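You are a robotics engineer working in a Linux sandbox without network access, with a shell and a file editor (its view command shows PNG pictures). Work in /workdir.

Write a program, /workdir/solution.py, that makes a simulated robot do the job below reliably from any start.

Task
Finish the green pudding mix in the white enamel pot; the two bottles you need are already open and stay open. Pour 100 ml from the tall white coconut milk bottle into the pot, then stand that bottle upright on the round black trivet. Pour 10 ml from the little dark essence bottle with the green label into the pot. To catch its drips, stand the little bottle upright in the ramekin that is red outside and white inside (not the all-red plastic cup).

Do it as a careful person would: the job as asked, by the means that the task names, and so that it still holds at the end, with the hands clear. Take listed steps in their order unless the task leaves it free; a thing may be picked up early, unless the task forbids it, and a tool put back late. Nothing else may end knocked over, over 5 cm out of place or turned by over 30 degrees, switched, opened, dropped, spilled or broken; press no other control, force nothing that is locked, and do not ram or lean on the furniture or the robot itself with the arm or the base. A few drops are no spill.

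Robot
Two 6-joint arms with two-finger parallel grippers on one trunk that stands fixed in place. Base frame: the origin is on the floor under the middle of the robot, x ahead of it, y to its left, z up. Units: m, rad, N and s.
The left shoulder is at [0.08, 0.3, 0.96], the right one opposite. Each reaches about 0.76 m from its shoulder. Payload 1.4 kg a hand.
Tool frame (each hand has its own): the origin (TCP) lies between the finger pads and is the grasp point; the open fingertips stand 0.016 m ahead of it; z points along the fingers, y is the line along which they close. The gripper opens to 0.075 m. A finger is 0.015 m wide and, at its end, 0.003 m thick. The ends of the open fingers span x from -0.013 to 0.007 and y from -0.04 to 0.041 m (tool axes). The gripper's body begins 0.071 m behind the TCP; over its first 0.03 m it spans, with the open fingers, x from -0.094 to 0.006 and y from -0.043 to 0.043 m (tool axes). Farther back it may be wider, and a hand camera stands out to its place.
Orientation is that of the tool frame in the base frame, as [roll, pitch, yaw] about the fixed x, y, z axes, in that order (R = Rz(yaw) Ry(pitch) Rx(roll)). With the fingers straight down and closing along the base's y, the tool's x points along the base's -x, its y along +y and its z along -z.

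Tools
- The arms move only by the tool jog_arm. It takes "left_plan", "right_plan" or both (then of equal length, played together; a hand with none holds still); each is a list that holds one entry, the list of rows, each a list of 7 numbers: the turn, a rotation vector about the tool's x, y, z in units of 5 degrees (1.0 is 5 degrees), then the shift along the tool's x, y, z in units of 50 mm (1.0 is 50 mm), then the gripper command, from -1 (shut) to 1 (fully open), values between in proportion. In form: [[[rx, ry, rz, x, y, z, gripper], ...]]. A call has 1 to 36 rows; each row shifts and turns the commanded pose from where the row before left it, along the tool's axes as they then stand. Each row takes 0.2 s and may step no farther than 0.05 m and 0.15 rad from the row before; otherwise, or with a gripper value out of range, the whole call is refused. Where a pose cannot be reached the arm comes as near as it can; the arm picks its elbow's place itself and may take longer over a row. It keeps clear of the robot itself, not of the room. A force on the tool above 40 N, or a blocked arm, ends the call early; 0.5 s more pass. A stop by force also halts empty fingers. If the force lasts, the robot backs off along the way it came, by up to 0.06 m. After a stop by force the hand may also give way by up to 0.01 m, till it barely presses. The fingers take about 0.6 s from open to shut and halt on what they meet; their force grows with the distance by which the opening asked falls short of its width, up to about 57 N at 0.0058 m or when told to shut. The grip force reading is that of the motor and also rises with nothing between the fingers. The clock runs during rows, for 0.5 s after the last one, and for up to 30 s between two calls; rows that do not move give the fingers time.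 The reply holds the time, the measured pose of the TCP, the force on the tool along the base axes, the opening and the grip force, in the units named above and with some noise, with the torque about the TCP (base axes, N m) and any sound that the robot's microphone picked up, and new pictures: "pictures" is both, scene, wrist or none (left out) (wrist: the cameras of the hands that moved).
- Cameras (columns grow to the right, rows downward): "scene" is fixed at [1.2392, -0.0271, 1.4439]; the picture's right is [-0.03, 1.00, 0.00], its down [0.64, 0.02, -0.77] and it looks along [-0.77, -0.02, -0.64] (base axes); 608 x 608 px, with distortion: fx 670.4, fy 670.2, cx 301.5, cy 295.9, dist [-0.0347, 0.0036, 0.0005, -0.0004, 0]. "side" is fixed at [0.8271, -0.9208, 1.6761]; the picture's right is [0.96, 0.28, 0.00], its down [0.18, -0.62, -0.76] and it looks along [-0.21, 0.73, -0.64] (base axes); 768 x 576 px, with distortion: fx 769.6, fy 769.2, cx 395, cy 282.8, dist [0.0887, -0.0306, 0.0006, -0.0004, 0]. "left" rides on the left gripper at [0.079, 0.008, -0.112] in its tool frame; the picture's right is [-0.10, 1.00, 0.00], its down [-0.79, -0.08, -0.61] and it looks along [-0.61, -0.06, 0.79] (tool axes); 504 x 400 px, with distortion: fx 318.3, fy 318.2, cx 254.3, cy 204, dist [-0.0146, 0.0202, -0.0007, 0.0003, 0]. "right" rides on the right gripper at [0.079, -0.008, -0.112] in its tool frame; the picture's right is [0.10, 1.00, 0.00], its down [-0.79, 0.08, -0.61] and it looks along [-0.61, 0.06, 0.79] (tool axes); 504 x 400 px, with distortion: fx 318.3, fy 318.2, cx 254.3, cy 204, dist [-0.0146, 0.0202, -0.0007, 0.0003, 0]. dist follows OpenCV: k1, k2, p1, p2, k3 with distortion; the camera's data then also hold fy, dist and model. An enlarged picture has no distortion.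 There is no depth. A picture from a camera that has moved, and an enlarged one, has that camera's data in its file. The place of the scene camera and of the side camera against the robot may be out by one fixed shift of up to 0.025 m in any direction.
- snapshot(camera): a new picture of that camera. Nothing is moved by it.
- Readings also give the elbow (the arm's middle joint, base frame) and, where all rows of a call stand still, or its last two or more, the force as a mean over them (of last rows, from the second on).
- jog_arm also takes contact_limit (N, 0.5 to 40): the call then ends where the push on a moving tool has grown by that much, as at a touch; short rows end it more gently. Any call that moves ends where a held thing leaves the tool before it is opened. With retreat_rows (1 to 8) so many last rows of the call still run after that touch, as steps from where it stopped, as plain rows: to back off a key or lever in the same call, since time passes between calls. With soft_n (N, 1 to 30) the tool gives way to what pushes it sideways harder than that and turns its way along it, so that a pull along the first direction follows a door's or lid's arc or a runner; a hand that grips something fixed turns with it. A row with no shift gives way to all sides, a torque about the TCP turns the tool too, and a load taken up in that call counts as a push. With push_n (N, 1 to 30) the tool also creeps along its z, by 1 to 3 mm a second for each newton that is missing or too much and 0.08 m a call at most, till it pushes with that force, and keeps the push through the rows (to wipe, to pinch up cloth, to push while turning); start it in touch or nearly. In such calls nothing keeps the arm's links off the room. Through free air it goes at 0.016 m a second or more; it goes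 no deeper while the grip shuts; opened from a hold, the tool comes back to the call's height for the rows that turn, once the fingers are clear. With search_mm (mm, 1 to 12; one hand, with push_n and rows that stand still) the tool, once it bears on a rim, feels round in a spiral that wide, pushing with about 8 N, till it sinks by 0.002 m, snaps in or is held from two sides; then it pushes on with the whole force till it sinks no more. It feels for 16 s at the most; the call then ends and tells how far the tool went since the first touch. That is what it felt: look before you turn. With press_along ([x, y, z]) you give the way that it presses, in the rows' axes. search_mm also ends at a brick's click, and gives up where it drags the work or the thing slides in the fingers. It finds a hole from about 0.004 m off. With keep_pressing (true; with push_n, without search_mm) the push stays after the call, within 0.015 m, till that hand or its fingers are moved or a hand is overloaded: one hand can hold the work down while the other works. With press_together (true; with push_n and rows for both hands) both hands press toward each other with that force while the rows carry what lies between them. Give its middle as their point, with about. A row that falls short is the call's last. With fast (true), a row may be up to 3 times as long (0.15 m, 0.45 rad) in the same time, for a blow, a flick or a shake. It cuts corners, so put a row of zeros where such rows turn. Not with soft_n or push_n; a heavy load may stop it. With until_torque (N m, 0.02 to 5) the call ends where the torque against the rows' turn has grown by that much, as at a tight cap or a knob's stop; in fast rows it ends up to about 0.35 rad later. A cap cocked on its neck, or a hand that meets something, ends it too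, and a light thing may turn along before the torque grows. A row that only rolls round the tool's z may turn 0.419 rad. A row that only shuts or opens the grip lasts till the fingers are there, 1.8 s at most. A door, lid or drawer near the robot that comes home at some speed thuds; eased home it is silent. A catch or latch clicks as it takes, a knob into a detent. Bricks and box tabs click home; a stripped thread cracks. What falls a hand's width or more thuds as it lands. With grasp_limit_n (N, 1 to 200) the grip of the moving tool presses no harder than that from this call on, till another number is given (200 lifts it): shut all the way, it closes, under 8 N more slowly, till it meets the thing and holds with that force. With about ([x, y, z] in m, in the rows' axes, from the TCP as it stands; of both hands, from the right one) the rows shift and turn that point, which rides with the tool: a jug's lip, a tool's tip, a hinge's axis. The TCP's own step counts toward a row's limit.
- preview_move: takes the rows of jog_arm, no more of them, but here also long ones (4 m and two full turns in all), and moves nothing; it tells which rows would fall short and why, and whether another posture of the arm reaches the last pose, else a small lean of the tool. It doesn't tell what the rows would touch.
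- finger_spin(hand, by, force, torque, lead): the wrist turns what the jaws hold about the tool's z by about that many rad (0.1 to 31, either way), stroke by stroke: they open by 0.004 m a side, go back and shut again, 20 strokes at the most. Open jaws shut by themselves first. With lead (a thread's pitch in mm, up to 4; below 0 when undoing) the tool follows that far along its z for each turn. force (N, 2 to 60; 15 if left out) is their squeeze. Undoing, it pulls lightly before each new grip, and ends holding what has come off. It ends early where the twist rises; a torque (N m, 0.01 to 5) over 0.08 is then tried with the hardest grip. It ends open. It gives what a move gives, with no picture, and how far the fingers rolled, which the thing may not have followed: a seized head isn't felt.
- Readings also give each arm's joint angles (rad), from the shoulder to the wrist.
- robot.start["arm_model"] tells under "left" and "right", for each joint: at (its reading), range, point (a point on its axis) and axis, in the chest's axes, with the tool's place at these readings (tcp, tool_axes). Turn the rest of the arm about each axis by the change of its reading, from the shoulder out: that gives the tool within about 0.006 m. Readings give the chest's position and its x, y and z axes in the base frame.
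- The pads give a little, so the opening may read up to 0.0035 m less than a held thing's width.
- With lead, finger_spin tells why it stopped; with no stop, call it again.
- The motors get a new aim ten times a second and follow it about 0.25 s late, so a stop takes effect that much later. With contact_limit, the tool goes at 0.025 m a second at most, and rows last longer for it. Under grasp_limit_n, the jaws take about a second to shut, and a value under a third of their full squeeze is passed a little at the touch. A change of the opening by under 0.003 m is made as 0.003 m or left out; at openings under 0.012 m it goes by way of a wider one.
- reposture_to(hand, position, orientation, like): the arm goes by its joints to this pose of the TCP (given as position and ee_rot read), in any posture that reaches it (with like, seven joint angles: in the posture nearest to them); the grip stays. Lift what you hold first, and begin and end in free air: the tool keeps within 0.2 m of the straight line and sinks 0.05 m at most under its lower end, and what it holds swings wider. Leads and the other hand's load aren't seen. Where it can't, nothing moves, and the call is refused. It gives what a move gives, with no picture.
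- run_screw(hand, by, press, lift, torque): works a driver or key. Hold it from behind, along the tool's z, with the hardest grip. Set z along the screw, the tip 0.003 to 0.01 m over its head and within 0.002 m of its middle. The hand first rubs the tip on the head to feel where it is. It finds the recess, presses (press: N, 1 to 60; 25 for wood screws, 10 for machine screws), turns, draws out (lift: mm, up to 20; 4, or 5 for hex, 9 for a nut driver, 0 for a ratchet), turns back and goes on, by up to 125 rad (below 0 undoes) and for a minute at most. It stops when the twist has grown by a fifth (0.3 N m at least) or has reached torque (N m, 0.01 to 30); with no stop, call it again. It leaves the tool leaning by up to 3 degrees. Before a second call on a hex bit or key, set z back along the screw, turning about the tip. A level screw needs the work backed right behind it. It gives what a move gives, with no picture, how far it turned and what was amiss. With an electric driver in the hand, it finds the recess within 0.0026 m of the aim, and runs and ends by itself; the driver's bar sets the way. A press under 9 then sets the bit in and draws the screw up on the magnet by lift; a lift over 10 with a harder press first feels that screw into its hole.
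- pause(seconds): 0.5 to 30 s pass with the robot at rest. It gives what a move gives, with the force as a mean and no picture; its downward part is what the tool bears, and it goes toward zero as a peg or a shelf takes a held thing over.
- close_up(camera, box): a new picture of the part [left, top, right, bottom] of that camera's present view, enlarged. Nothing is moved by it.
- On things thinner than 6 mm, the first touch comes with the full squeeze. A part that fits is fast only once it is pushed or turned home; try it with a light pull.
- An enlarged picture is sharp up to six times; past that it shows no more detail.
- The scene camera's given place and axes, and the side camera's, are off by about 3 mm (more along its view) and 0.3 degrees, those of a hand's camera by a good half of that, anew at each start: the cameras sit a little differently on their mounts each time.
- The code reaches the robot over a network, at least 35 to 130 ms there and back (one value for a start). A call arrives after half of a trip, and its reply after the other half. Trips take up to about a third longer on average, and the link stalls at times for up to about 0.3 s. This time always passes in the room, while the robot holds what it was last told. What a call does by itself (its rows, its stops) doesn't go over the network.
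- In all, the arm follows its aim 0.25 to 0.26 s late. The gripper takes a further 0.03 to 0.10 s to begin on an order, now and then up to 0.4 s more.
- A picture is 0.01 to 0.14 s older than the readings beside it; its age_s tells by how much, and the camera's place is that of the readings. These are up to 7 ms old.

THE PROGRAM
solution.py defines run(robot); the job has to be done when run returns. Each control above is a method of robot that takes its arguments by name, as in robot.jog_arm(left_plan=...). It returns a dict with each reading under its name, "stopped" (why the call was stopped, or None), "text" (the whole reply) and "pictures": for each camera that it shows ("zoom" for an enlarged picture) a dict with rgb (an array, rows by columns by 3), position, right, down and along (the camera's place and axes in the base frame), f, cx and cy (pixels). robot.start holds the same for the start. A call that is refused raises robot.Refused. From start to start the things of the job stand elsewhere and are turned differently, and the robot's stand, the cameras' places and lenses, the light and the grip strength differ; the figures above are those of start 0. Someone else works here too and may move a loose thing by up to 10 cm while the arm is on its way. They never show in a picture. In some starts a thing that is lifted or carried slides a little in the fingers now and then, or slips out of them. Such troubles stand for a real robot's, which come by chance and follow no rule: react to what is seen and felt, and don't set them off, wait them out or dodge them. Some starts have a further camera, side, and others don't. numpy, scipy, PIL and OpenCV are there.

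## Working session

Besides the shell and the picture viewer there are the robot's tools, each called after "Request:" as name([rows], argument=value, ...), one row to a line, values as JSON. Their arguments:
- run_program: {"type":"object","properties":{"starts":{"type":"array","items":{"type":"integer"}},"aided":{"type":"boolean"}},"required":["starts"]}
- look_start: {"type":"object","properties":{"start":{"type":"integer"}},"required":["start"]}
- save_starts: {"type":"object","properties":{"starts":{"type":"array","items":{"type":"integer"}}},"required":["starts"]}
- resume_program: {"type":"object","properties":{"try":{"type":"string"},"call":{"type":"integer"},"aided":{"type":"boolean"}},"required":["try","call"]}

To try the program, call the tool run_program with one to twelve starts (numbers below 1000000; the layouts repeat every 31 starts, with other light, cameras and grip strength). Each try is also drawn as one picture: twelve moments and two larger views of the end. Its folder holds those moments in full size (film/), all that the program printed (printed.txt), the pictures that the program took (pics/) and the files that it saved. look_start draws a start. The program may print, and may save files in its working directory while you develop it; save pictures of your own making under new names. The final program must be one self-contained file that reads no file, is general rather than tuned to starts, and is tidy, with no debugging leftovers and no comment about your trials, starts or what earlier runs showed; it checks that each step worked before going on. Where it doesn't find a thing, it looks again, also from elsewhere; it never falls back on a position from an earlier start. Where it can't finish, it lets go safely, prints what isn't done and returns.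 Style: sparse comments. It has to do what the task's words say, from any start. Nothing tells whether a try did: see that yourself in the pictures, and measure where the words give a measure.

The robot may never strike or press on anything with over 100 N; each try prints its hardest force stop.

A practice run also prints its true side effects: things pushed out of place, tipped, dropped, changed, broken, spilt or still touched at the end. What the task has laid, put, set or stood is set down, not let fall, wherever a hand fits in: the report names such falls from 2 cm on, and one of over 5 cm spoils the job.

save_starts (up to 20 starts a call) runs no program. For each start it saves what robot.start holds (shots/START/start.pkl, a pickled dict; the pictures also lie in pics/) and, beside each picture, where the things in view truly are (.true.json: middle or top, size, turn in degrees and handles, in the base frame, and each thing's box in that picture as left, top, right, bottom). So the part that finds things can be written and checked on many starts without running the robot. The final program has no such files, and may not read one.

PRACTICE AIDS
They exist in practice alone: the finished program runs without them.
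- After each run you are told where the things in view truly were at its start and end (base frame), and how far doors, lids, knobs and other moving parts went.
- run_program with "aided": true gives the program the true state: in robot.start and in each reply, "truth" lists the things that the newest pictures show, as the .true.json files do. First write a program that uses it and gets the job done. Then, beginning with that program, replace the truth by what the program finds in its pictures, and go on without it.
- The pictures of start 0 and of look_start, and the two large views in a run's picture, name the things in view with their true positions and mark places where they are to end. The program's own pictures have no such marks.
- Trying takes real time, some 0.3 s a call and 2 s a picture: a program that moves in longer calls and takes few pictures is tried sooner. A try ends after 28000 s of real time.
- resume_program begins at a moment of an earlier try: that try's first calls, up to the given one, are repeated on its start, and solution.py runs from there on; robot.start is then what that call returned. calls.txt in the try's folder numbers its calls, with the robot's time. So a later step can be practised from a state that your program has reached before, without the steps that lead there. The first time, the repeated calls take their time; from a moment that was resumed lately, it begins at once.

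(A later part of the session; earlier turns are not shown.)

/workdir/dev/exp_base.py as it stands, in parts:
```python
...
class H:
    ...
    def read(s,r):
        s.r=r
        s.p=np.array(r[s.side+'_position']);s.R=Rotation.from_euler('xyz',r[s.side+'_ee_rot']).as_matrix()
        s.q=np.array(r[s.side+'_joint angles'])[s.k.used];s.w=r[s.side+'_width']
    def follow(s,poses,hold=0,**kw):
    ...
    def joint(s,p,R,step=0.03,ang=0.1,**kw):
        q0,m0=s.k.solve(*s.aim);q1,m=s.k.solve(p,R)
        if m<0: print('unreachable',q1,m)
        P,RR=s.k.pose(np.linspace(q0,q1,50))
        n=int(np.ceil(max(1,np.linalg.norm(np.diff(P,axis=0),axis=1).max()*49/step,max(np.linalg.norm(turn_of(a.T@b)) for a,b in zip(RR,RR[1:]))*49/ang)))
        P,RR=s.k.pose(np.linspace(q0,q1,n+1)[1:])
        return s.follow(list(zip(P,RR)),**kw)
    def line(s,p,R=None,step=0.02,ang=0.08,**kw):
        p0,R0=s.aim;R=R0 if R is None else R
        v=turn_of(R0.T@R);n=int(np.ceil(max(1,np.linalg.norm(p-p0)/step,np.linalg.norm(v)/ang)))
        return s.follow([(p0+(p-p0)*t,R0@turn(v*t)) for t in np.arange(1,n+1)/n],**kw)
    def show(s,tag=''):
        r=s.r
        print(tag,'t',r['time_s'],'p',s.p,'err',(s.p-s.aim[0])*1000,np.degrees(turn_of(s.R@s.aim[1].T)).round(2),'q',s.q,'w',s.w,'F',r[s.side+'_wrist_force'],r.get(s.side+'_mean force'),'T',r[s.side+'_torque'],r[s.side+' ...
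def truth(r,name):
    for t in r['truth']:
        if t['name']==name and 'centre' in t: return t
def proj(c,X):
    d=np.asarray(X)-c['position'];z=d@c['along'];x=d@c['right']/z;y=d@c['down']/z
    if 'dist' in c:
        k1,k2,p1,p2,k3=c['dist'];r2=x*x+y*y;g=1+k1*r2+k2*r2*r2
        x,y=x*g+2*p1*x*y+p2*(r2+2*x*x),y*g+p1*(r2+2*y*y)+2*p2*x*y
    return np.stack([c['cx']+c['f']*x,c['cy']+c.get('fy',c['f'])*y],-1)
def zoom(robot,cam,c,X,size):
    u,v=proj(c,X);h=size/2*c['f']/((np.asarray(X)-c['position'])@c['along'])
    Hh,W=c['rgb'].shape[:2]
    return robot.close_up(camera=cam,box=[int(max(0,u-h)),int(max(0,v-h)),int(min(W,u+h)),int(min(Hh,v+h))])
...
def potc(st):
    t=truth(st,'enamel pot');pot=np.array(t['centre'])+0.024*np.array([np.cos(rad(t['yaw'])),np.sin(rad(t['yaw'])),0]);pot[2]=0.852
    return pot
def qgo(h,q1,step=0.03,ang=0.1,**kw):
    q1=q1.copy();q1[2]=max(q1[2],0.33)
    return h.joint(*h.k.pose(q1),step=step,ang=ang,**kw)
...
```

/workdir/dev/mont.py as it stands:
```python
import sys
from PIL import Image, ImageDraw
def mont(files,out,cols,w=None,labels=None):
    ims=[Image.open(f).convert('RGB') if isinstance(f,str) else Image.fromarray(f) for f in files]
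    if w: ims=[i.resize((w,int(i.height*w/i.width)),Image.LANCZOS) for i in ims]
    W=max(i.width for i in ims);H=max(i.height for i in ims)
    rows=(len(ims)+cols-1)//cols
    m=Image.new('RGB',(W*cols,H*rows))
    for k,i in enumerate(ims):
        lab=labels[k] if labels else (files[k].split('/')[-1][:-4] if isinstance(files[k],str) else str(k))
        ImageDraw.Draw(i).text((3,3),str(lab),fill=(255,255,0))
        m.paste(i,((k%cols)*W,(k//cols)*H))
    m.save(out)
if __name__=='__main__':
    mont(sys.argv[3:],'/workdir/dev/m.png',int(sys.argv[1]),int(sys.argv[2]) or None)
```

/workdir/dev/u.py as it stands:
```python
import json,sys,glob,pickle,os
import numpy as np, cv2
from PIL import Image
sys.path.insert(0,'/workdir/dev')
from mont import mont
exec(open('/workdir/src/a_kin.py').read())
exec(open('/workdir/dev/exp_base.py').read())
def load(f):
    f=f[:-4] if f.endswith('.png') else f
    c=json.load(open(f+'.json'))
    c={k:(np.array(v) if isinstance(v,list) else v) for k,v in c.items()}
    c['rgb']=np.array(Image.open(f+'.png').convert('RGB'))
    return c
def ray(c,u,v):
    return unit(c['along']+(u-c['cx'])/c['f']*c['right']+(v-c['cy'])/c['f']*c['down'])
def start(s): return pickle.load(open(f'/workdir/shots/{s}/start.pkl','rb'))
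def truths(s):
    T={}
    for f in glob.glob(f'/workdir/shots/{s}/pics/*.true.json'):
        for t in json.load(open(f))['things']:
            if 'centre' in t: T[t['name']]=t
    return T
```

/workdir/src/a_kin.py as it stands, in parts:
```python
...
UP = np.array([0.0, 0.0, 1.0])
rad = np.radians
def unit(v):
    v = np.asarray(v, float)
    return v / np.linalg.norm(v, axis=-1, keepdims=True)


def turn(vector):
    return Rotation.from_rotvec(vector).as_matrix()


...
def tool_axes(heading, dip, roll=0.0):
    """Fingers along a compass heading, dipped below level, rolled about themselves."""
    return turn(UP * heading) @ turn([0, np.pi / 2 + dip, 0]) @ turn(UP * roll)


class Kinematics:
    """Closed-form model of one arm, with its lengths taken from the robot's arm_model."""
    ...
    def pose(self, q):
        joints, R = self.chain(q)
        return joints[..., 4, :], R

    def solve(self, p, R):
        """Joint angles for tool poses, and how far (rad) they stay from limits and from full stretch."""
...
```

```bash
cd /workdir; R=$(ls -d runs/* | tail -1); cut -c1-200 $R/printed.txt | sed "s/'name': 'coconut milk bottle', //; s/'size': .0.068, 0.068, 0.198., //; s/'foot.*//" | head -34; ls $R/pics/*.png | xargs -n1 basename | sed 's/.png//' | tr '\n' ' '
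```

```text
unreachable [ 0.148   1.1762  0.2403  1.2525  1.2612 -0.5375] -0.07819933917409028
left t 3.1 p [0.6203 0.1899 0.9332] err [-0.8897  3.1028  5.0404] [ 0.22 -0.17  0.63] q [ 0.145  1.148  0.278  1.241  1.269 -0.532] w 0.0749 F [-0.5, 1.1, 1.2] None T [0.03, 0.11, 0.06] 0.0
free [ 0.0035  0.0163 -0.0031 -0.0016  0.0026  0.0034]
0.12 [ 0.0058 -0.0438 -0.027  -0.0346  0.0039  0.0035] [ 0.281  0.791  1.351 -0.204  1.58   0.   ] [-0.32, -0.52, -6.33] [0.05, -0.14, -0.01]
-0.03 [ 0.0039 -0.02   -0.0121 -0.0623  0.004   0.0035] [ 0.283  0.794  1.414 -0.281  1.58   0.   ] [3.22, 0.62, -1.81] [0.0, 0.02, 0.03]
0.03 [ 0.0039 -0.0413 -0.0227 -0.0524  0.0041  0.0036] [ 0.283  0.764  1.389 -0.204  1.58   0.   ] [-0.03, -0.22, -6.16] [0.03, -0.1, 0.06]
-0.03 [ 0.004  -0.0169 -0.0025 -0.066   0.0042  0.0036] [ 0.283  0.768  1.445 -0.295  1.58   0.   ] [4.05, 0.73, -1.34] [-0.02, 0.02, 0.04]
0.05 [ 0.0032 -0.0339 -0.0259 -0.0436  0.0033  0.0036] [ 0.284  0.703  1.401 -0.168  1.581  0.   ] [1.7, -0.36, -5.45] [0.03, -0.08, 0.03]
tilt 30 t 23.7 read 28.4 perr [ 1.1401 -0.2157 13.836 ] dq [ 0.0061 -0.0053 -0.0248 -0.0471  0.0182 -0.0146] mg 0.64
tilt 60 t 25.4 read 57.14 perr [ 2.2811 -0.5885 18.2276] dq [ 0.0056  0.0094 -0.0562 -0.0056  0.0168 -0.0206] mg 0.16
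tilt 75 t 26.6 read 71.83 perr [ 2.2148 -2.4997 22.0347] dq [ 0.006   0.0115 -0.038  -0.0309  0.0129 -0.0309] mg 0.19
   pics ref {'centre': [0.705, -0.065, 0.967], 'yaw': -65.0, 'tilt': 73, 
   pics ref2 {'centre': [0.705, -0.065, 0.967], 'yaw': -65.0, 'tilt': 73, 
tilt 79 t 30.2 read 76.54 perr [ 2.1284 -2.5202 12.9612] dq [ 0.0055 -0.0052 -0.0358 -0.027   0.0107 -0.0253] mg 0.19
tilt 83 t 31.5 read 80.2 perr [ 2.41   -2.9623 16.5922] dq [ 0.007  -0.0073 -0.0242 -0.0242  0.0069 -0.0236] mg 0.18
   pics during {'centre': [0.706, -0.066, 0.959], 'yaw': -47.0, 'tilt': 81, 
tilt 75 t 36.7 read 73.56 perr [ 2.1148 -1.3997 -3.8653] dq [ 0.004  -0.0405 -0.024  -0.0169  0.0039 -0.0169] mg 0.19
   pics just after {'centre': [0.704, -0.064, 0.939], 'yaw': -59.0, 'tilt': 75, 
   pics after {'centre': [0.704, -0.064, 0.939], 'yaw': -59.0, 'tilt': 75, 
tilt 81 t 41.4 read 77.96 perr [ 2.6232 -1.5886 19.8141] dq [ 0.0042 -0.0128  0.0018 -0.0439  0.0065 -0.0289] mg 0.18
tilt 85 t 42.6 read 82.29 perr [ 1.8888 -2.8411 17.1945] dq [ 0.0057  0.0012 -0.0323 -0.0368  0.0069 -0.0315] mg 0.17
   pics during {'centre': [0.701, -0.066, 0.959], 'yaw': -30.0, 'tilt': 84, 
tilt 75 t 47.8 read 73.49 perr [ 1.4148 -1.4997 -5.3653] dq [ 0.004  -0.0375 -0.032  -0.0129  0.0019 -0.0199] mg 0.19
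   pics just after {'centre': [0.699, -0.064, 0.938], 'yaw': -53.0, 'tilt': 75, 
   pics after {'centre': [0.699, -0.064, 0.938], 'yaw': -53.0, 'tilt': 75, 
tilt 82.5 t 52.5 read 79.75 perr [ 1.4141 -2.809  14.5953] dq [ 0.0048  0.0055 -0.0505 -0.0189  0.0084 -0.0301] mg 0.18
tilt 86.5 t 53.7 read 83.76 perr [ 1.5677 -2.919  16.2116] dq [ 0.0053  0.002  -0.0397 -0.0216  0.0072 -0.026 ] mg 0.16
   pics during {'centre': [0.701, -0.066, 0.957], 'yaw': -24.0, 'tilt': 86, 
tilt 75 t 60.1 read 73.75 perr [ 0.4148 -0.8997 -2.8653] dq [ 0.001  -0.0335 -0.036  -0.0099 -0.0011 -0.0119] mg 0.19
   pics just after {'centre': [0.695, -0.063, 0.941], 'yaw': -53.0, 'tilt': 76, 
   pics after {'centre': [0.695, -0.063, 0.942], 'yaw': -53.0, 'tilt': 76, 
tilt 84 t 65.0 read 80.81 perr [ 1.3004 -1.4886 21.9904] dq [ 0.0044  0.0033 -0.024  -0.0276  0.005  -0.0275] mg 0.17
tilt 88 t 66.2 read 84.83 perr [ 1.3421 -2.5557 23.1414] dq [ 0.0059  0.0066 -0.0285 -0.0199  0.0022 -0.0256] mg 0.15
   pics during {'centre': [0.697, -0.064, 0.965], 'yaw': -21.0, 'tilt': 87, 
000_left 000_right 000_scene 000_side 001_left 019_right 019_scene 021_zoom 022_zoom 023_zoom 024_zoom 029_zoom 030_zoom 033_zoom 034_zoom 037_zoom 038_zoom 042_zoom 043_zoom 047_zoom 048_zoom 050_zoom 051_zoom 056_zoom 057_zoom 061_zoom 062_zoom 064_zoom 066_zoom 070_zoom 071_zoom 075_zoom 076_zoom 078_zoom 079_zoom 084_zoom 085_zoom 089_zoom 090_zoom 092_zoom 093_zoom 096_zoom 097_zoom 098_left 099_zoom 
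```

```bash
cd /workdir; P=runs/006_start0/pics; ls -l --time-style=full-iso $P/*.png | awk '{print $7,$9}' | sed 's#runs/.*/##' | sort | sed -n '1p;5,8p;20,24p;44,50p'; python3 dev/mont.py 4 500 $P/{021,042,047,050,056,064,070,078,084,092,096,099}_zoom.png
```

```text
00:00:00.000000000 000_left.png
00:00:00.000000000 001_left.png
00:00:00.000000000 019_right.png
00:00:00.000000000 019_scene.png
00:00:00.000000000 021_zoom.png
00:00:00.000000000 047_zoom.png
00:00:00.000000000 048_zoom.png
00:00:00.000000000 050_zoom.png
00:00:00.000000000 051_zoom.png
00:00:00.000000000 056_zoom.png
00:00:00.000000000 098_left.png
00:00:00.000000000 099_zoom.png
```

View /workdir/dev/m.png

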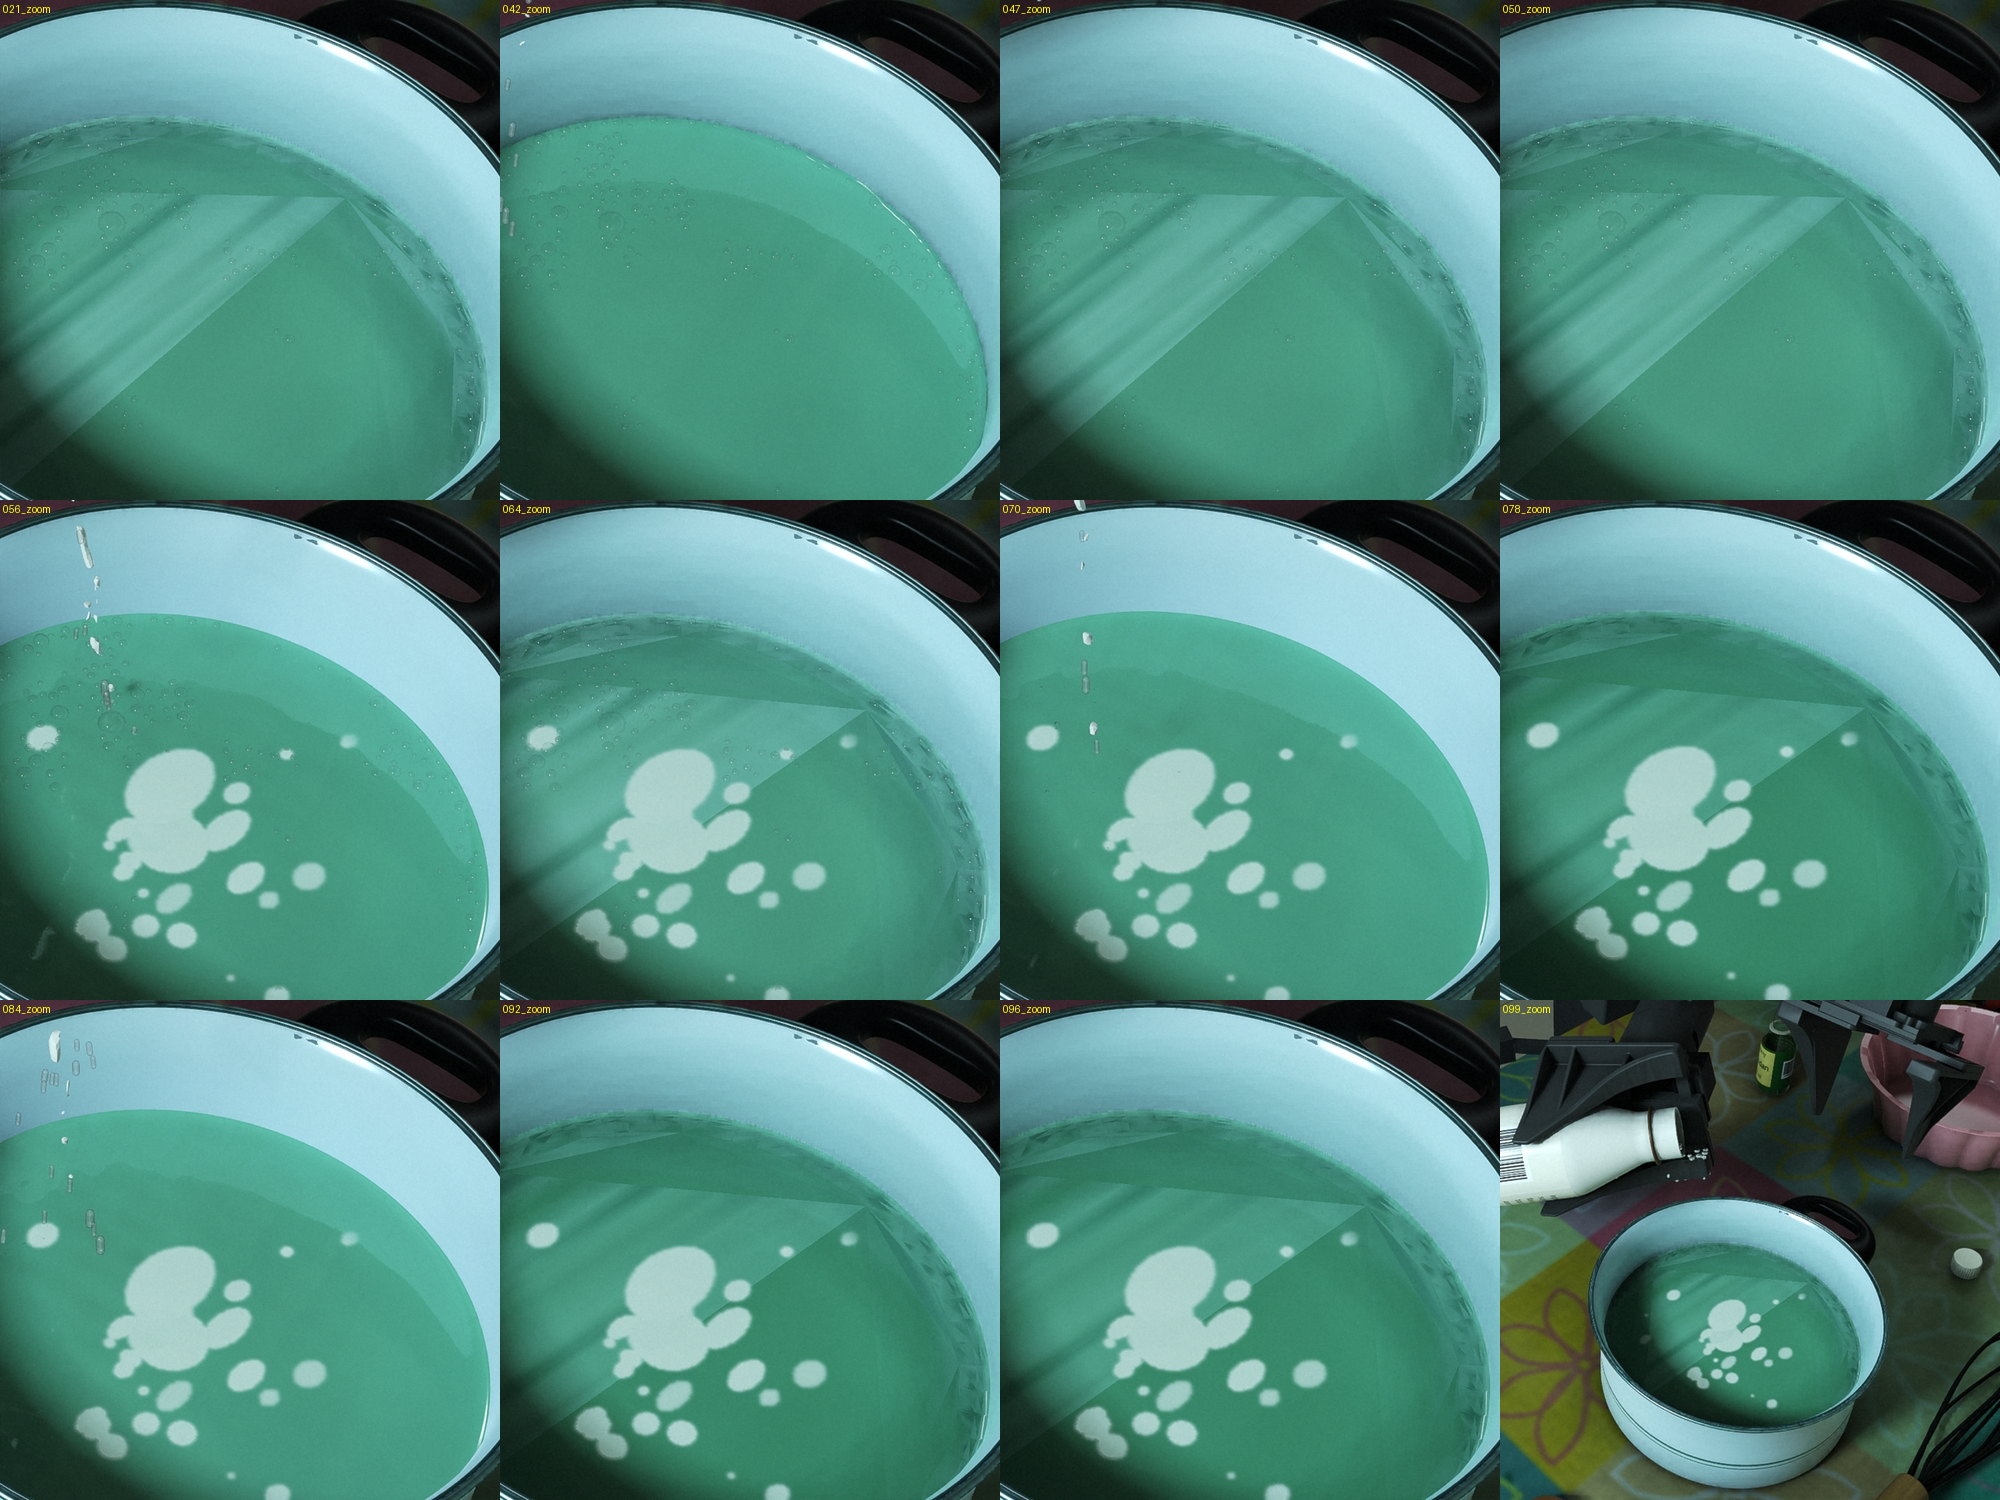

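```bash
cd /workdir; P=runs/006_start0/pics; python3 - <<'E'
exec(open('/workdir/dev/u.py').read())
P='runs/006_start0/pics/'
ims=[load(P+n)['rgb'] for n in ('022_zoom','057_zoom','093_zoom','098_left','019_right')]
c=load(P+'099_zoom')['rgb'][40:280,0:300]
ims.append(cv2.resize(c,(504,403),interpolation=cv2.INTER_CUBIC))
mont(ims,'dev/m.png',3)
c=load(P+'021_zoom');print(c['f'],load(P+'022_zoom')['f'])
# liquid edge by chroma
C=np.array([0.739,0.082,0])
sc=sorted(f for f in glob.glob(P+'*zoom.png') if abs(load(f)['f']-c['f'])<1)
ang=rad(np.linspace(95,215,240));zs=np.arange(0.795,0.825,0.0001)
def strip(c,r=0.094):
    X=C+np.stack([r*np.cos(ang)[None]+0*zs[:,None],r*np.sin(ang)[None]+0*zs[:,None],zs[:,None]+0*ang],-1)
    uv=proj(c,X).astype(np.float32)
    return cv2.remap(c['rgb'].astype(np.float32),uv[...,0],uv[...,1],cv2.INTER_LINEAR)
ref=None
for f in sc:
    s=strip(load(f));k=np.log((s[...,2]+1)/(s[...,1]+1))
    lo=k[:30].mean(0);hi=k[-30:].mean(0);t=np.clip(((k-lo)/(hi-lo)-0.3)/0.4,0,1)
    e=zs[-1]-t.sum(0)*0.0001
    if ref is None: ref=e;print(e[::20])
    d=(e-ref)*1000
    print(f[-12:],np.median(d).round(3),[np.median(x).round(2) for x in np.split(d,6)])
E
```

```text
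3017.6 967.2
[0.8081 0.8075 0.8153 0.8111 0.8169 0.8141 0.8061 0.8043 0.8045 0.8088 0.8158 0.7969]
021_zoom.png 0.0 [np.float64(0.0), np.float64(0.0), np.float64(0.0), np.float64(0.0), np.float64(0.0), np.float64(0.0)]
023_zoom.png 0.219 [np.float64(-0.31), np.float64(-2.31), np.float64(-1.97), np.float64(1.45), np.float64(0.63), np.float64(0.16)]
029_zoom.png -0.092 [np.float64(0.69), np.float64(-1.5), np.float64(-1.46), np.float64(-0.4), np.float64(0.66), np.float64(-0.05)]
033_zoom.png -0.117 [np.float64(1.57), np.float64(-0.39), np.float64(-3.5), np.float64(-0.21), np.float64(-0.39), np.float64(-0.01)]
037_zoom.png -0.152 [np.float64(0.6), np.float64(-0.91), np.float64(-1.02), np.float64(0.02), np.float64(-0.08), np.float64(-0.15)]
042_zoom.png -0.095 [np.float64(0.34), np.float64(-0.44), np.float64(-1.0), np.float64(-1.69), np.float64(1.5), np.float64(0.02)]
047_zoom.png -0.04 [np.float64(1.24), np.float64(-0.89), np.float64(-1.38), np.float64(0.03), np.float64(1.34), np.float64(-0.11)]
050_zoom.png 0.303 [np.float64(0.78), np.float64(0.55), np.float64(0.37), np.float64(0.88), np.float64(0.92), np.float64(-0.0)]
056_zoom.png 0.395 [np.float64(1.19), np.float64(1.94), np.float64(-0.97), np.float64(4.16), np.float64(-9.52), np.float64(0.36)]
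061_zoom.png 0.688 [np.float64(1.39), np.float64(1.56), np.float64(1.86), np.float64(3.45), np.float64(-10.77), np.float64(0.78)]
064_zoom.png 0.245 [np.float64(-0.54), np.float64(0.18), np.float64(-0.44), np.float64(-0.11), np.float64(-0.11), np.float64(0.57)]
070_zoom.png -0.528 [np.float64(2.61), np.float64(-1.64), np.float64(1.6), np.float64(-2.52), np.float64(-10.97), np.float64(1.58)]
075_zoom.png -3.421 [np.float64(1.1), np.float64(0.83), np.float64(1.11), np.float64(-8.21), np.float64(-10.77), np.float64(1.65)]
078_zoom.png -1.993 [np.float64(0.32), np.float64(-1.16), np.float64(-3.18), np.float64(0.35), np.float64(-11.13), np.float64(1.39)]
084_zoom.png -5.882 [np.float64(-2.12), np.float64(1.57), np.float64(-10.7), np.float64(-9.66), np.float64(-10.29), np.float64(2.31)]
089_zoom.png -6.871 [np.float64(-5.42), np.float64(1.48), np.float64(-13.15), np.float64(-9.79), np.float64(-10.28), np.float64(2.36)]
092_zoom.png -4.781 [np.float64(-2.76), np.float64(1.44), np.float64(-4.36), np.float64(-8.95), np.float64(-10.53), np.float64(2.04)]
096_zoom.png -4.48 [np.float64(-0.89), np.float64(-0.29), np.float64(-1.55), np.float64(-8.92), np.float64(-10.5), np.float64(1.99)]
```

View /workdir/dev/m.png

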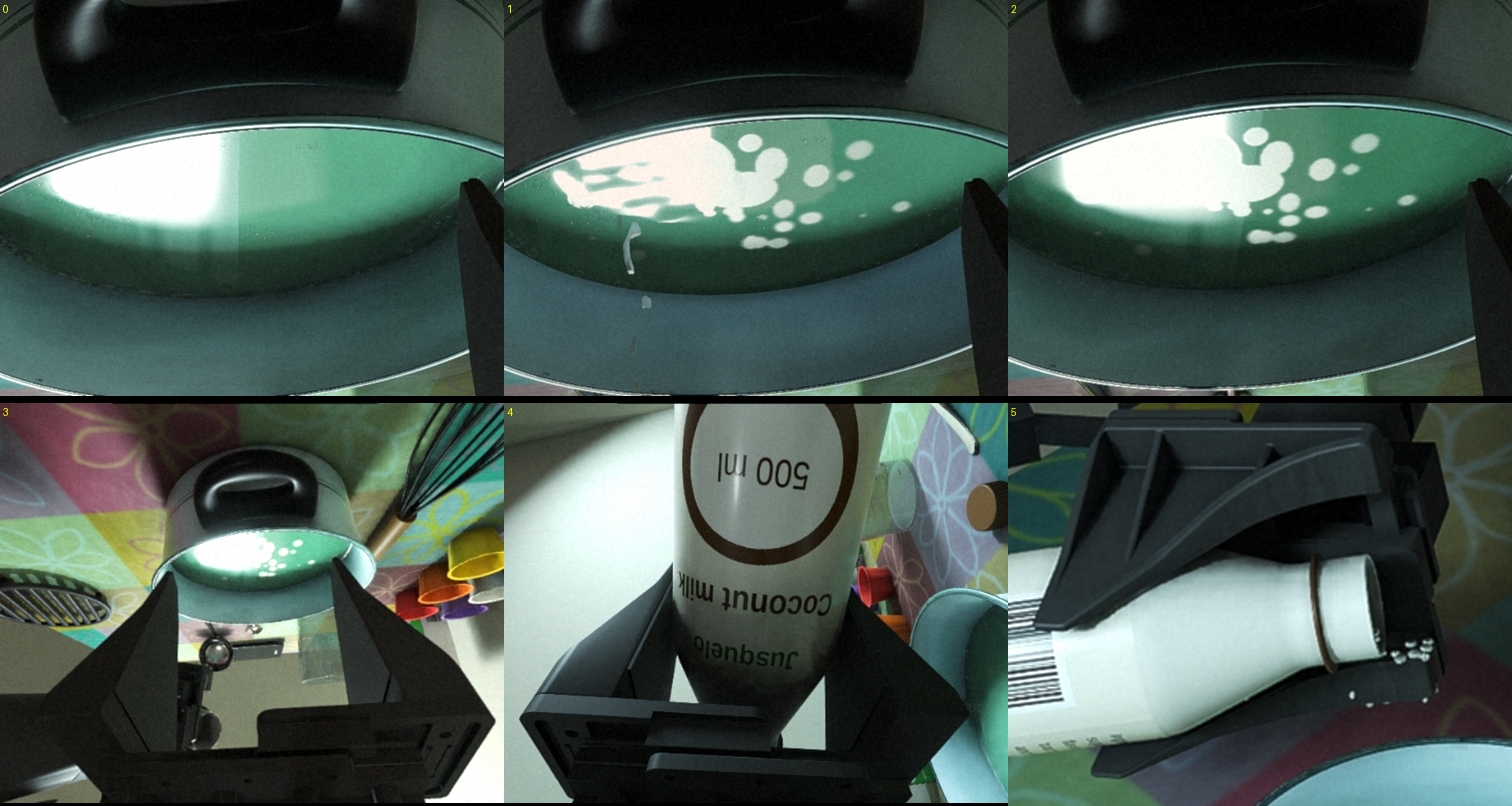

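```bash
cd /workdir; python3 - <<'E'
exec(open('/workdir/dev/u.py').read())
P='runs/006_start0/pics/'
for n in ('022','057','093'):
    c=load(P+n+'_zoom');print(c['position'],c['along'])
c=load('runs/003_start0/pics/005_zoom')
# rim outer points (by hand) from the close-up
pts=np.array([[30,210],[285,25],[583,275],[390,463],[130,75],[520,120],[140,385]])
def res(x):
    a=np.linspace(0,2*np.pi,3000);uv=proj(c,np.c_[x[0]+0.105*np.cos(a),x[1]+0.105*np.sin(a),x[2]+0*a])
    return np.array([np.linalg.norm(uv-p,axis=1).min() for p in pts])
s=optimize.least_squares(res,[0.739,0.082,0.852],diff_step=1e-3);print(s.x,s.fun)
C=s.x
c=load(P+'021_zoom')
sc=sorted(f for f in glob.glob(P+'*zoom.png') if abs(load(f)['f']-c['f'])<1)
ang=rad(np.linspace(105,205,400));zs=np.arange(-0.065,0.005,0.0001)
def strip(c,r=0.096):
    X=C+np.stack([r*np.cos(ang)[None]+0*zs[:,None],r*np.sin(ang)[None]+0*zs[:,None],zs[:,None]+0*ang],-1)
    uv=proj(c,X).astype(np.float32)
    return cv2.remap(c['rgb'].astype(np.float32),uv[...,0],uv[...,1],cv2.INTER_LINEAR)
mont([strip(load(P+n+'_zoom'))[::-1][350:].astype(np.uint8) for n in ('021','042','056','064','084','092')],'dev/m.png',3)
ref=None
for f in sc:
    s=cv2.GaussianBlur(strip(load(f)),(0,0),2);k=np.log((s[...,2]+1)/(s[...,1]+1))
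    if ref is None: i0=np.argmax(np.gradient(k[:350],axis=0).mean(1));print(zs[i0])
    k=k[i0-70:i0+90]
    lo=k[:25].mean(0);hi=k[-25:].mean(0);t=np.clip(((k-lo)/(hi-lo)-0.3)/0.4,0,1)
    e=-t.sum(0)*0.0001
    if ref is None: ref=e
    d=(e-ref)*1000
    print(f[-12:],np.median(d).round(3),np.array([np.median(x).round(2) for x in np.split(d,8)]))
E
```

```text
[0.5335 0.2813 0.9704] [ 0.6302 -0.679  -0.3765]
[0.5332 0.2809 0.9722] [ 0.63   -0.6803 -0.3745]
[0.533  0.2804 0.9738] [ 0.6308 -0.6813 -0.3714]
[0.7565 0.0781 0.8559] [7.9973 2.9322 3.6375 5.3673 7.4922 2.6875 7.9369]
-0.045199999999999435
021_zoom.png 0.0 [0. 0. 0. 0. 0. 0. 0. 0.]
023_zoom.png 0.002 [ 0.05 -0.   -0.01  0.04 -0.02  0.02 -0.02 -0.01]
029_zoom.png -0.001 [ 0.02 -0.02  0.03 -0.01  0.05  0.03 -0.04 -0.01]
033_zoom.png 0.014 [ 0.08 -0.02  0.03  0.05  0.01  0.04 -0.03 -0.02]
037_zoom.png 0.015 [ 0.    0.03  0.04  0.05  0.01  0.02 -0.04 -0.03]
042_zoom.png -0.46 [ 2.11 -0.53 -0.29 -0.46 -0.61 -0.32 -0.54 -0.37]
047_zoom.png 0.133 [0.1  0.11 0.2  0.24 0.15 0.13 0.14 0.08]
050_zoom.png 0.106 [0.06 0.08 0.12 0.18 0.12 0.13 0.08 0.12]
056_zoom.png 1.276 [0.69 1.14 1.33 1.35 1.31 1.43 1.2  1.29]
061_zoom.png 1.769 [1.06 1.5  1.79 1.85 1.78 1.86 1.74 1.83]
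064_zoom.png 1.04 [0.74 1.01 1.02 1.1  1.1  1.   1.08 1.06]
070_zoom.png 2.309 [1.53 2.07 2.3  2.32 2.3  2.4  2.3  2.71]
075_zoom.png 2.656 [1.86 2.45 2.67 2.76 2.75 2.73 2.58 2.68]
078_zoom.png 2.125 [1.41 2.02 2.2  2.28 2.27 2.16 2.06 2.12]
084_zoom.png 3.281 [2.48 3.14 3.36 3.34 3.33 3.4  3.19 3.39]
089_zoom.png 3.358 [2.44 3.16 3.43 3.45 3.39 3.46 3.29 3.37]
092_zoom.png 2.841 [1.98 2.76 2.94 3.01 2.94 2.78 2.78 2.85]
096_zoom.png 2.835 [2.01 2.76 2.89 3.01 2.94 2.81 2.78 2.84]
```

View /workdir/dev/m.png

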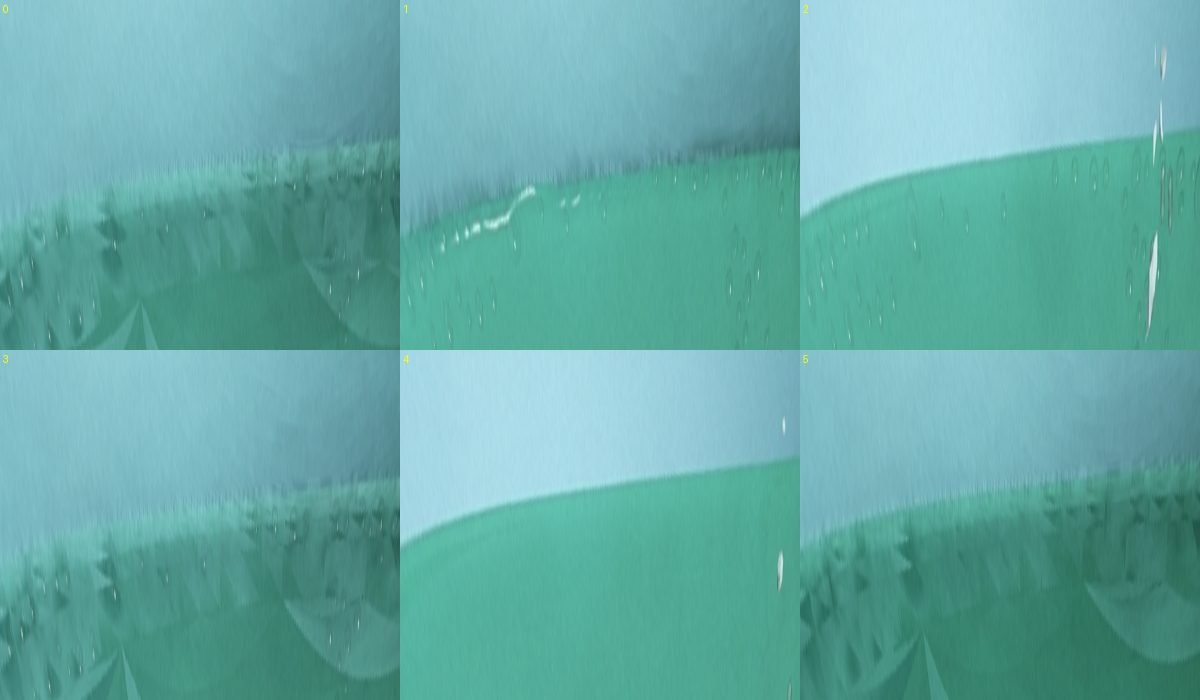

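```bash
cd /workdir
cat > dev/e5.py <<'E'
def run(robot):
    T0=time.time()
    def wall(tag): print(tag,'wall',round(time.time()-T0,1))
    st=robot.start
    l=H(robot,'left');sc=st['pictures']['scene']
    pot=potc(st)
    # hand views
    p=np.array([0.55,0.12,1.08]);v=unit(sc['position']-p)
    for roll in (0,1):
        best=None
        for a in np.linspace(0,2*np.pi,73):
            e=unit(np.cross(v,UP));f=np.cross(v,e);z=np.cos(a)*e+np.sin(a)*f
            for sg in (1,-1):
                R=np.c_[np.cross(sg*v,z),sg*v,z] if roll==0 else np.c_[sg*v,np.cross(z,sg*v),z]
                q,m=l.k.solve(p,R)
                if best is None or m>best[0]: best=(m,R)
        print(best[0]);l.joint(p,best[1]);l.show('view');wall('move')
        zoom(robot,'scene',sc,l.p-0.09*l.R[:,2]-0.02*l.R[:,0],0.3);wall('zoom')
        print('POSE',l.p.tolist(),l.R.tolist())
    b=np.array(truth(st,'pandan essence bottle')['centre']);b[2]=0.76+0.043
    d=b-l.k.base;hd=np.arctan2(d[1],d[0]);R=tool_axes(hd,rad(35));fw=np.array([np.cos(hd),np.sin(hd),0])
    l.joint(b-0.04*fw+0.16*UP,tool_axes(hd,rad(60)))
    l.joint(b-0.05*fw+0.05*UP,tool_axes(hd,rad(45)),pictures='wrist');wall('wrist')
    l.line(b-0.045*fw+0.015*UP,R);l.line(b-0.005*fw-0.004*UP,step=0.01,pictures='wrist');l.show('in')
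    l.grip=-1;l.follow([],hold=4);l.show('shut')
    Rg=l.R;u=Rg.T@UP;mouth=Rg.T@(np.array([b[0],b[1],0.85])-l.p);print(mouth)
    l.line(l.aim[0]+0.14*UP,pictures='wrist');l.show('lift');print(truth(l.r,'pandan essence bottle'))
    d=pot-l.k.base;hp=np.arctan2(d[1],d[0]);fp=unit(d*[1,1,0])
    psi=hp-rad(20);m=np.array([np.cos(psi),np.sin(psi),0]);ax=np.cross(UP,m)
    beta=rad(35);g=np.cos(beta)*np.array([0,-1,0])+np.sin(beta)*np.cross([0,1,0],u)*np.sign(np.cross([0,1,0],u)[2])
    R0=np.c_[UP,m,ax]@np.c_[u,g,np.cross(u,g)].T
    def tilt(th,at,**kw):
        Q=turn(ax*rad(th));p=np.array([at[0],at[1],0.852+0.06+0.07*np.cos(rad(th))])-Q@R0@(mouth+0.009*g)
        q,mg=l.k.solve(p,Q@R0);qgo(l,q,**kw)
        print('tilt',th,'t',l.r['time_s'],'read',round(np.degrees(np.arccos((l.R@u)[2])),2),'perr',(l.p-p)*1000,'q',q,round(float(mg),2))
    at=pot-0.035*fp
    def pics(tag):
        a=zoom(robot,'scene',sc,pot+0.03*unit((pot-sc['position'])*[1,1,0])-0.04*UP,0.2)
        print('   pics',tag,truth(a,'pandan essence bottle')['tilt']);wall('pic')
    def wait(s): l.read(robot.pause(seconds=s))
    tilt(10,at-0.03*fp);tilt(50,at);wait(1);pics('ref')
    for th in (80,86,90,96,115):
        tilt(th-5,at);tilt(th,at,ang=0.03);wall('tilt');
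        if th in (86,): zoom(robot,'scene',sc,l.p,0.2);wall('during')
        if th==115: break
        wait(4);tilt(50,at);wait(4);wall('wait');pics('after')
    wait(6);tilt(50,at);wait(4);pics('empty');robot.snapshot(camera='left')
E
sed -i 's/    for th in (80,86,90,96,115):/    for th in (80,86,90,96,115):/' dev/e5.py
cat src/a_kin.py dev/exp_base.py dev/e5.py > solution.py
python3 - <<'E'
exec(open('/workdir/dev/u.py').read())
k=Kinematics(start(0)['arm_model']['left'],np.array([0,0,.96]))
pot=np.array([0.739,0.082,0.852]);a=rad(35);u=np.array([-np.cos(a),0,-np.sin(a)]);mouth=0.047*u+[0,0,0.004]
d=pot-k.base;hp=np.arctan2(d[1],d[0]);fp=unit(d*[1,1,0])
for dpsi in (-20,-60,-90,-120):
  psi=hp+rad(dpsi);m=np.array([np.cos(psi),np.sin(psi),0]);ax=np.cross(UP,m)
  beta=rad(35);g=np.cos(beta)*np.array([0,-1,0])+np.sin(beta)*np.cross([0,1,0],u)*np.sign(np.cross([0,1,0],u)[2])
  R0=np.c_[UP,m,ax]@np.c_[u,g,np.cross(u,g)].T
  at=pot-0.035*fp
  for th in (10,50,80,96,115):
    Q=turn(ax*rad(th));p=np.array([at[0],at[1],0.852+0.06+0.07*np.cos(rad(th))])-Q@R0@(mouth+0.009*g)
    print(dpsi,th,*k.solve(p,Q@R0))
E
```

```text
-20 10 [0.4251 1.2475 0.2403 0.9866 2.1751 0.4374] -0.3403394156925146
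-20 50 [0.4518 1.2952 0.2403 1.6005 2.3253 0.4041] -1.4233181679359115
-20 80 [0.4672 1.4162 0.2403 2.0366 2.4205 0.4647] -2.2317190940955256
-20 96 [0.4727 1.4975 0.2403 2.275  2.4567 0.5241] -2.602218221858605
-20 115 [0.4766 1.6011 0.2403 2.5668 2.4826 0.6127] -2.9376457143746197
-60 10 [ 0.3041  1.2431  0.2403  0.7904  1.5868 -0.1739] -0.022957704940886003
-60 50 [ 0.4139  1.2673  0.2403  1.0681  2.1    -0.4869] -0.4930530554572461
-60 80 [ 0.4819  1.3692  0.2403  1.1809  2.4995 -0.6506] -0.7899079470073325
-60 96 [ 0.5071  1.4397  0.2403  1.2304  2.7099 -0.7226] -0.9340011231845657
-60 115 [ 0.5252  1.5287  0.2403  1.3023  2.9567 -0.7864] -1.1020749871452495
-90 10 [ 0.2112  1.2486  0.2403  0.8789  1.1286 -0.6003] -0.2193442575438378
-90 50 [ 0.3424  1.2618  0.2403  0.8988  1.73   -0.9867] -0.1932367104352879
-90 80 [ 0.434   1.3735  0.2403  0.7046  2.1678 -1.3119] -0.06866558396700673
-90 96 [ 0.4702  1.397   0.3849  0.4143  2.3721 -1.5614] 0.044613692837919106
-90 115 [ 0.4968  1.4156  0.6485 -0.1581  2.5502 -2.0041] 0.055426513293680646
-120 10 [ 0.1566  1.2611  0.2403  1.212   0.7904 -1.1829] -0.8133145491944234
-120 50 [ 0.2584  1.2627  0.2403  0.9198  1.318  -1.4368] -0.23462867727792514
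-120 80 [ 0.3391  1.0598  0.889   0.223   1.6774 -1.7196] 0.33993527563481196
-120 96 [ 0.3736  1.0485  1.1308 -0.1734  1.8304 -1.9211] 0.13838864477762525
-120 115 [ 0.4     1.1534  1.2418 -0.6257  1.9492 -2.2114] -0.15187941302321706
```

```bash
cd /workdir; python3 - <<'E'
s=open('dev/e5.py').read()
i=s.index("    psi=hp-rad(20)")
s=s[:i]+'''    dl=rad(15);a=np.arcsin(-u[2])
    at=pot-0.04*fp;at[2]=0.852+0.075
    def tilt(th,**kw):
        phi=np.arccos((np.cos(rad(th))-np.sin(a)*np.sin(dl))/np.cos(a)/np.cos(dl)) if th>25 else 0
        R=tool_axes(hp,dl if th>25 else a,-phi);p=at-R@np.array([-0.044,0,mouth[2]])+(0 if th>25 else 0.06*UP-0.08*fp)
        q,mg=l.k.solve(p,R);qgo(l,q+np.array([0,-0.005,-0.005,-0.01,0,0]),**kw)
        print('tilt',th,'t',l.r['time_s'],'read',round(np.degrees(np.arccos((l.R@u)[2])),2),'perr',(l.p-p)*1000,'q',q,round(float(mg),2))
    def pics(tag):
        a=zoom(robot,'scene',sc,pot+0.03*unit((pot-sc['position'])*[1,1,0])-0.04*UP,0.2)
        print('   pics',tag,truth(a,'pandan essence bottle')['tilt']);wall('pic')
    def wait(s): l.read(robot.pause(seconds=s))
    tilt(0);tilt(50);wait(1);pics('ref')
    for th in (78,84,88,92,102):
        tilt(th-5);tilt(th,ang=0.03);wall('tilt')
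        if th in (88,): zoom(robot,'scene',sc,l.p,0.2);wall('during')
        if th==102: break
        wait(4);tilt(50);wait(4);wall('wait');pics('after')
    wait(6);robot.snapshot(camera='left');tilt(50);wait(4);pics('empty')
'''
open('dev/e5.py','w').write(s)
E
cat src/a_kin.py dev/exp_base.py dev/e5.py > solution.py
```

```text
(no output)
```

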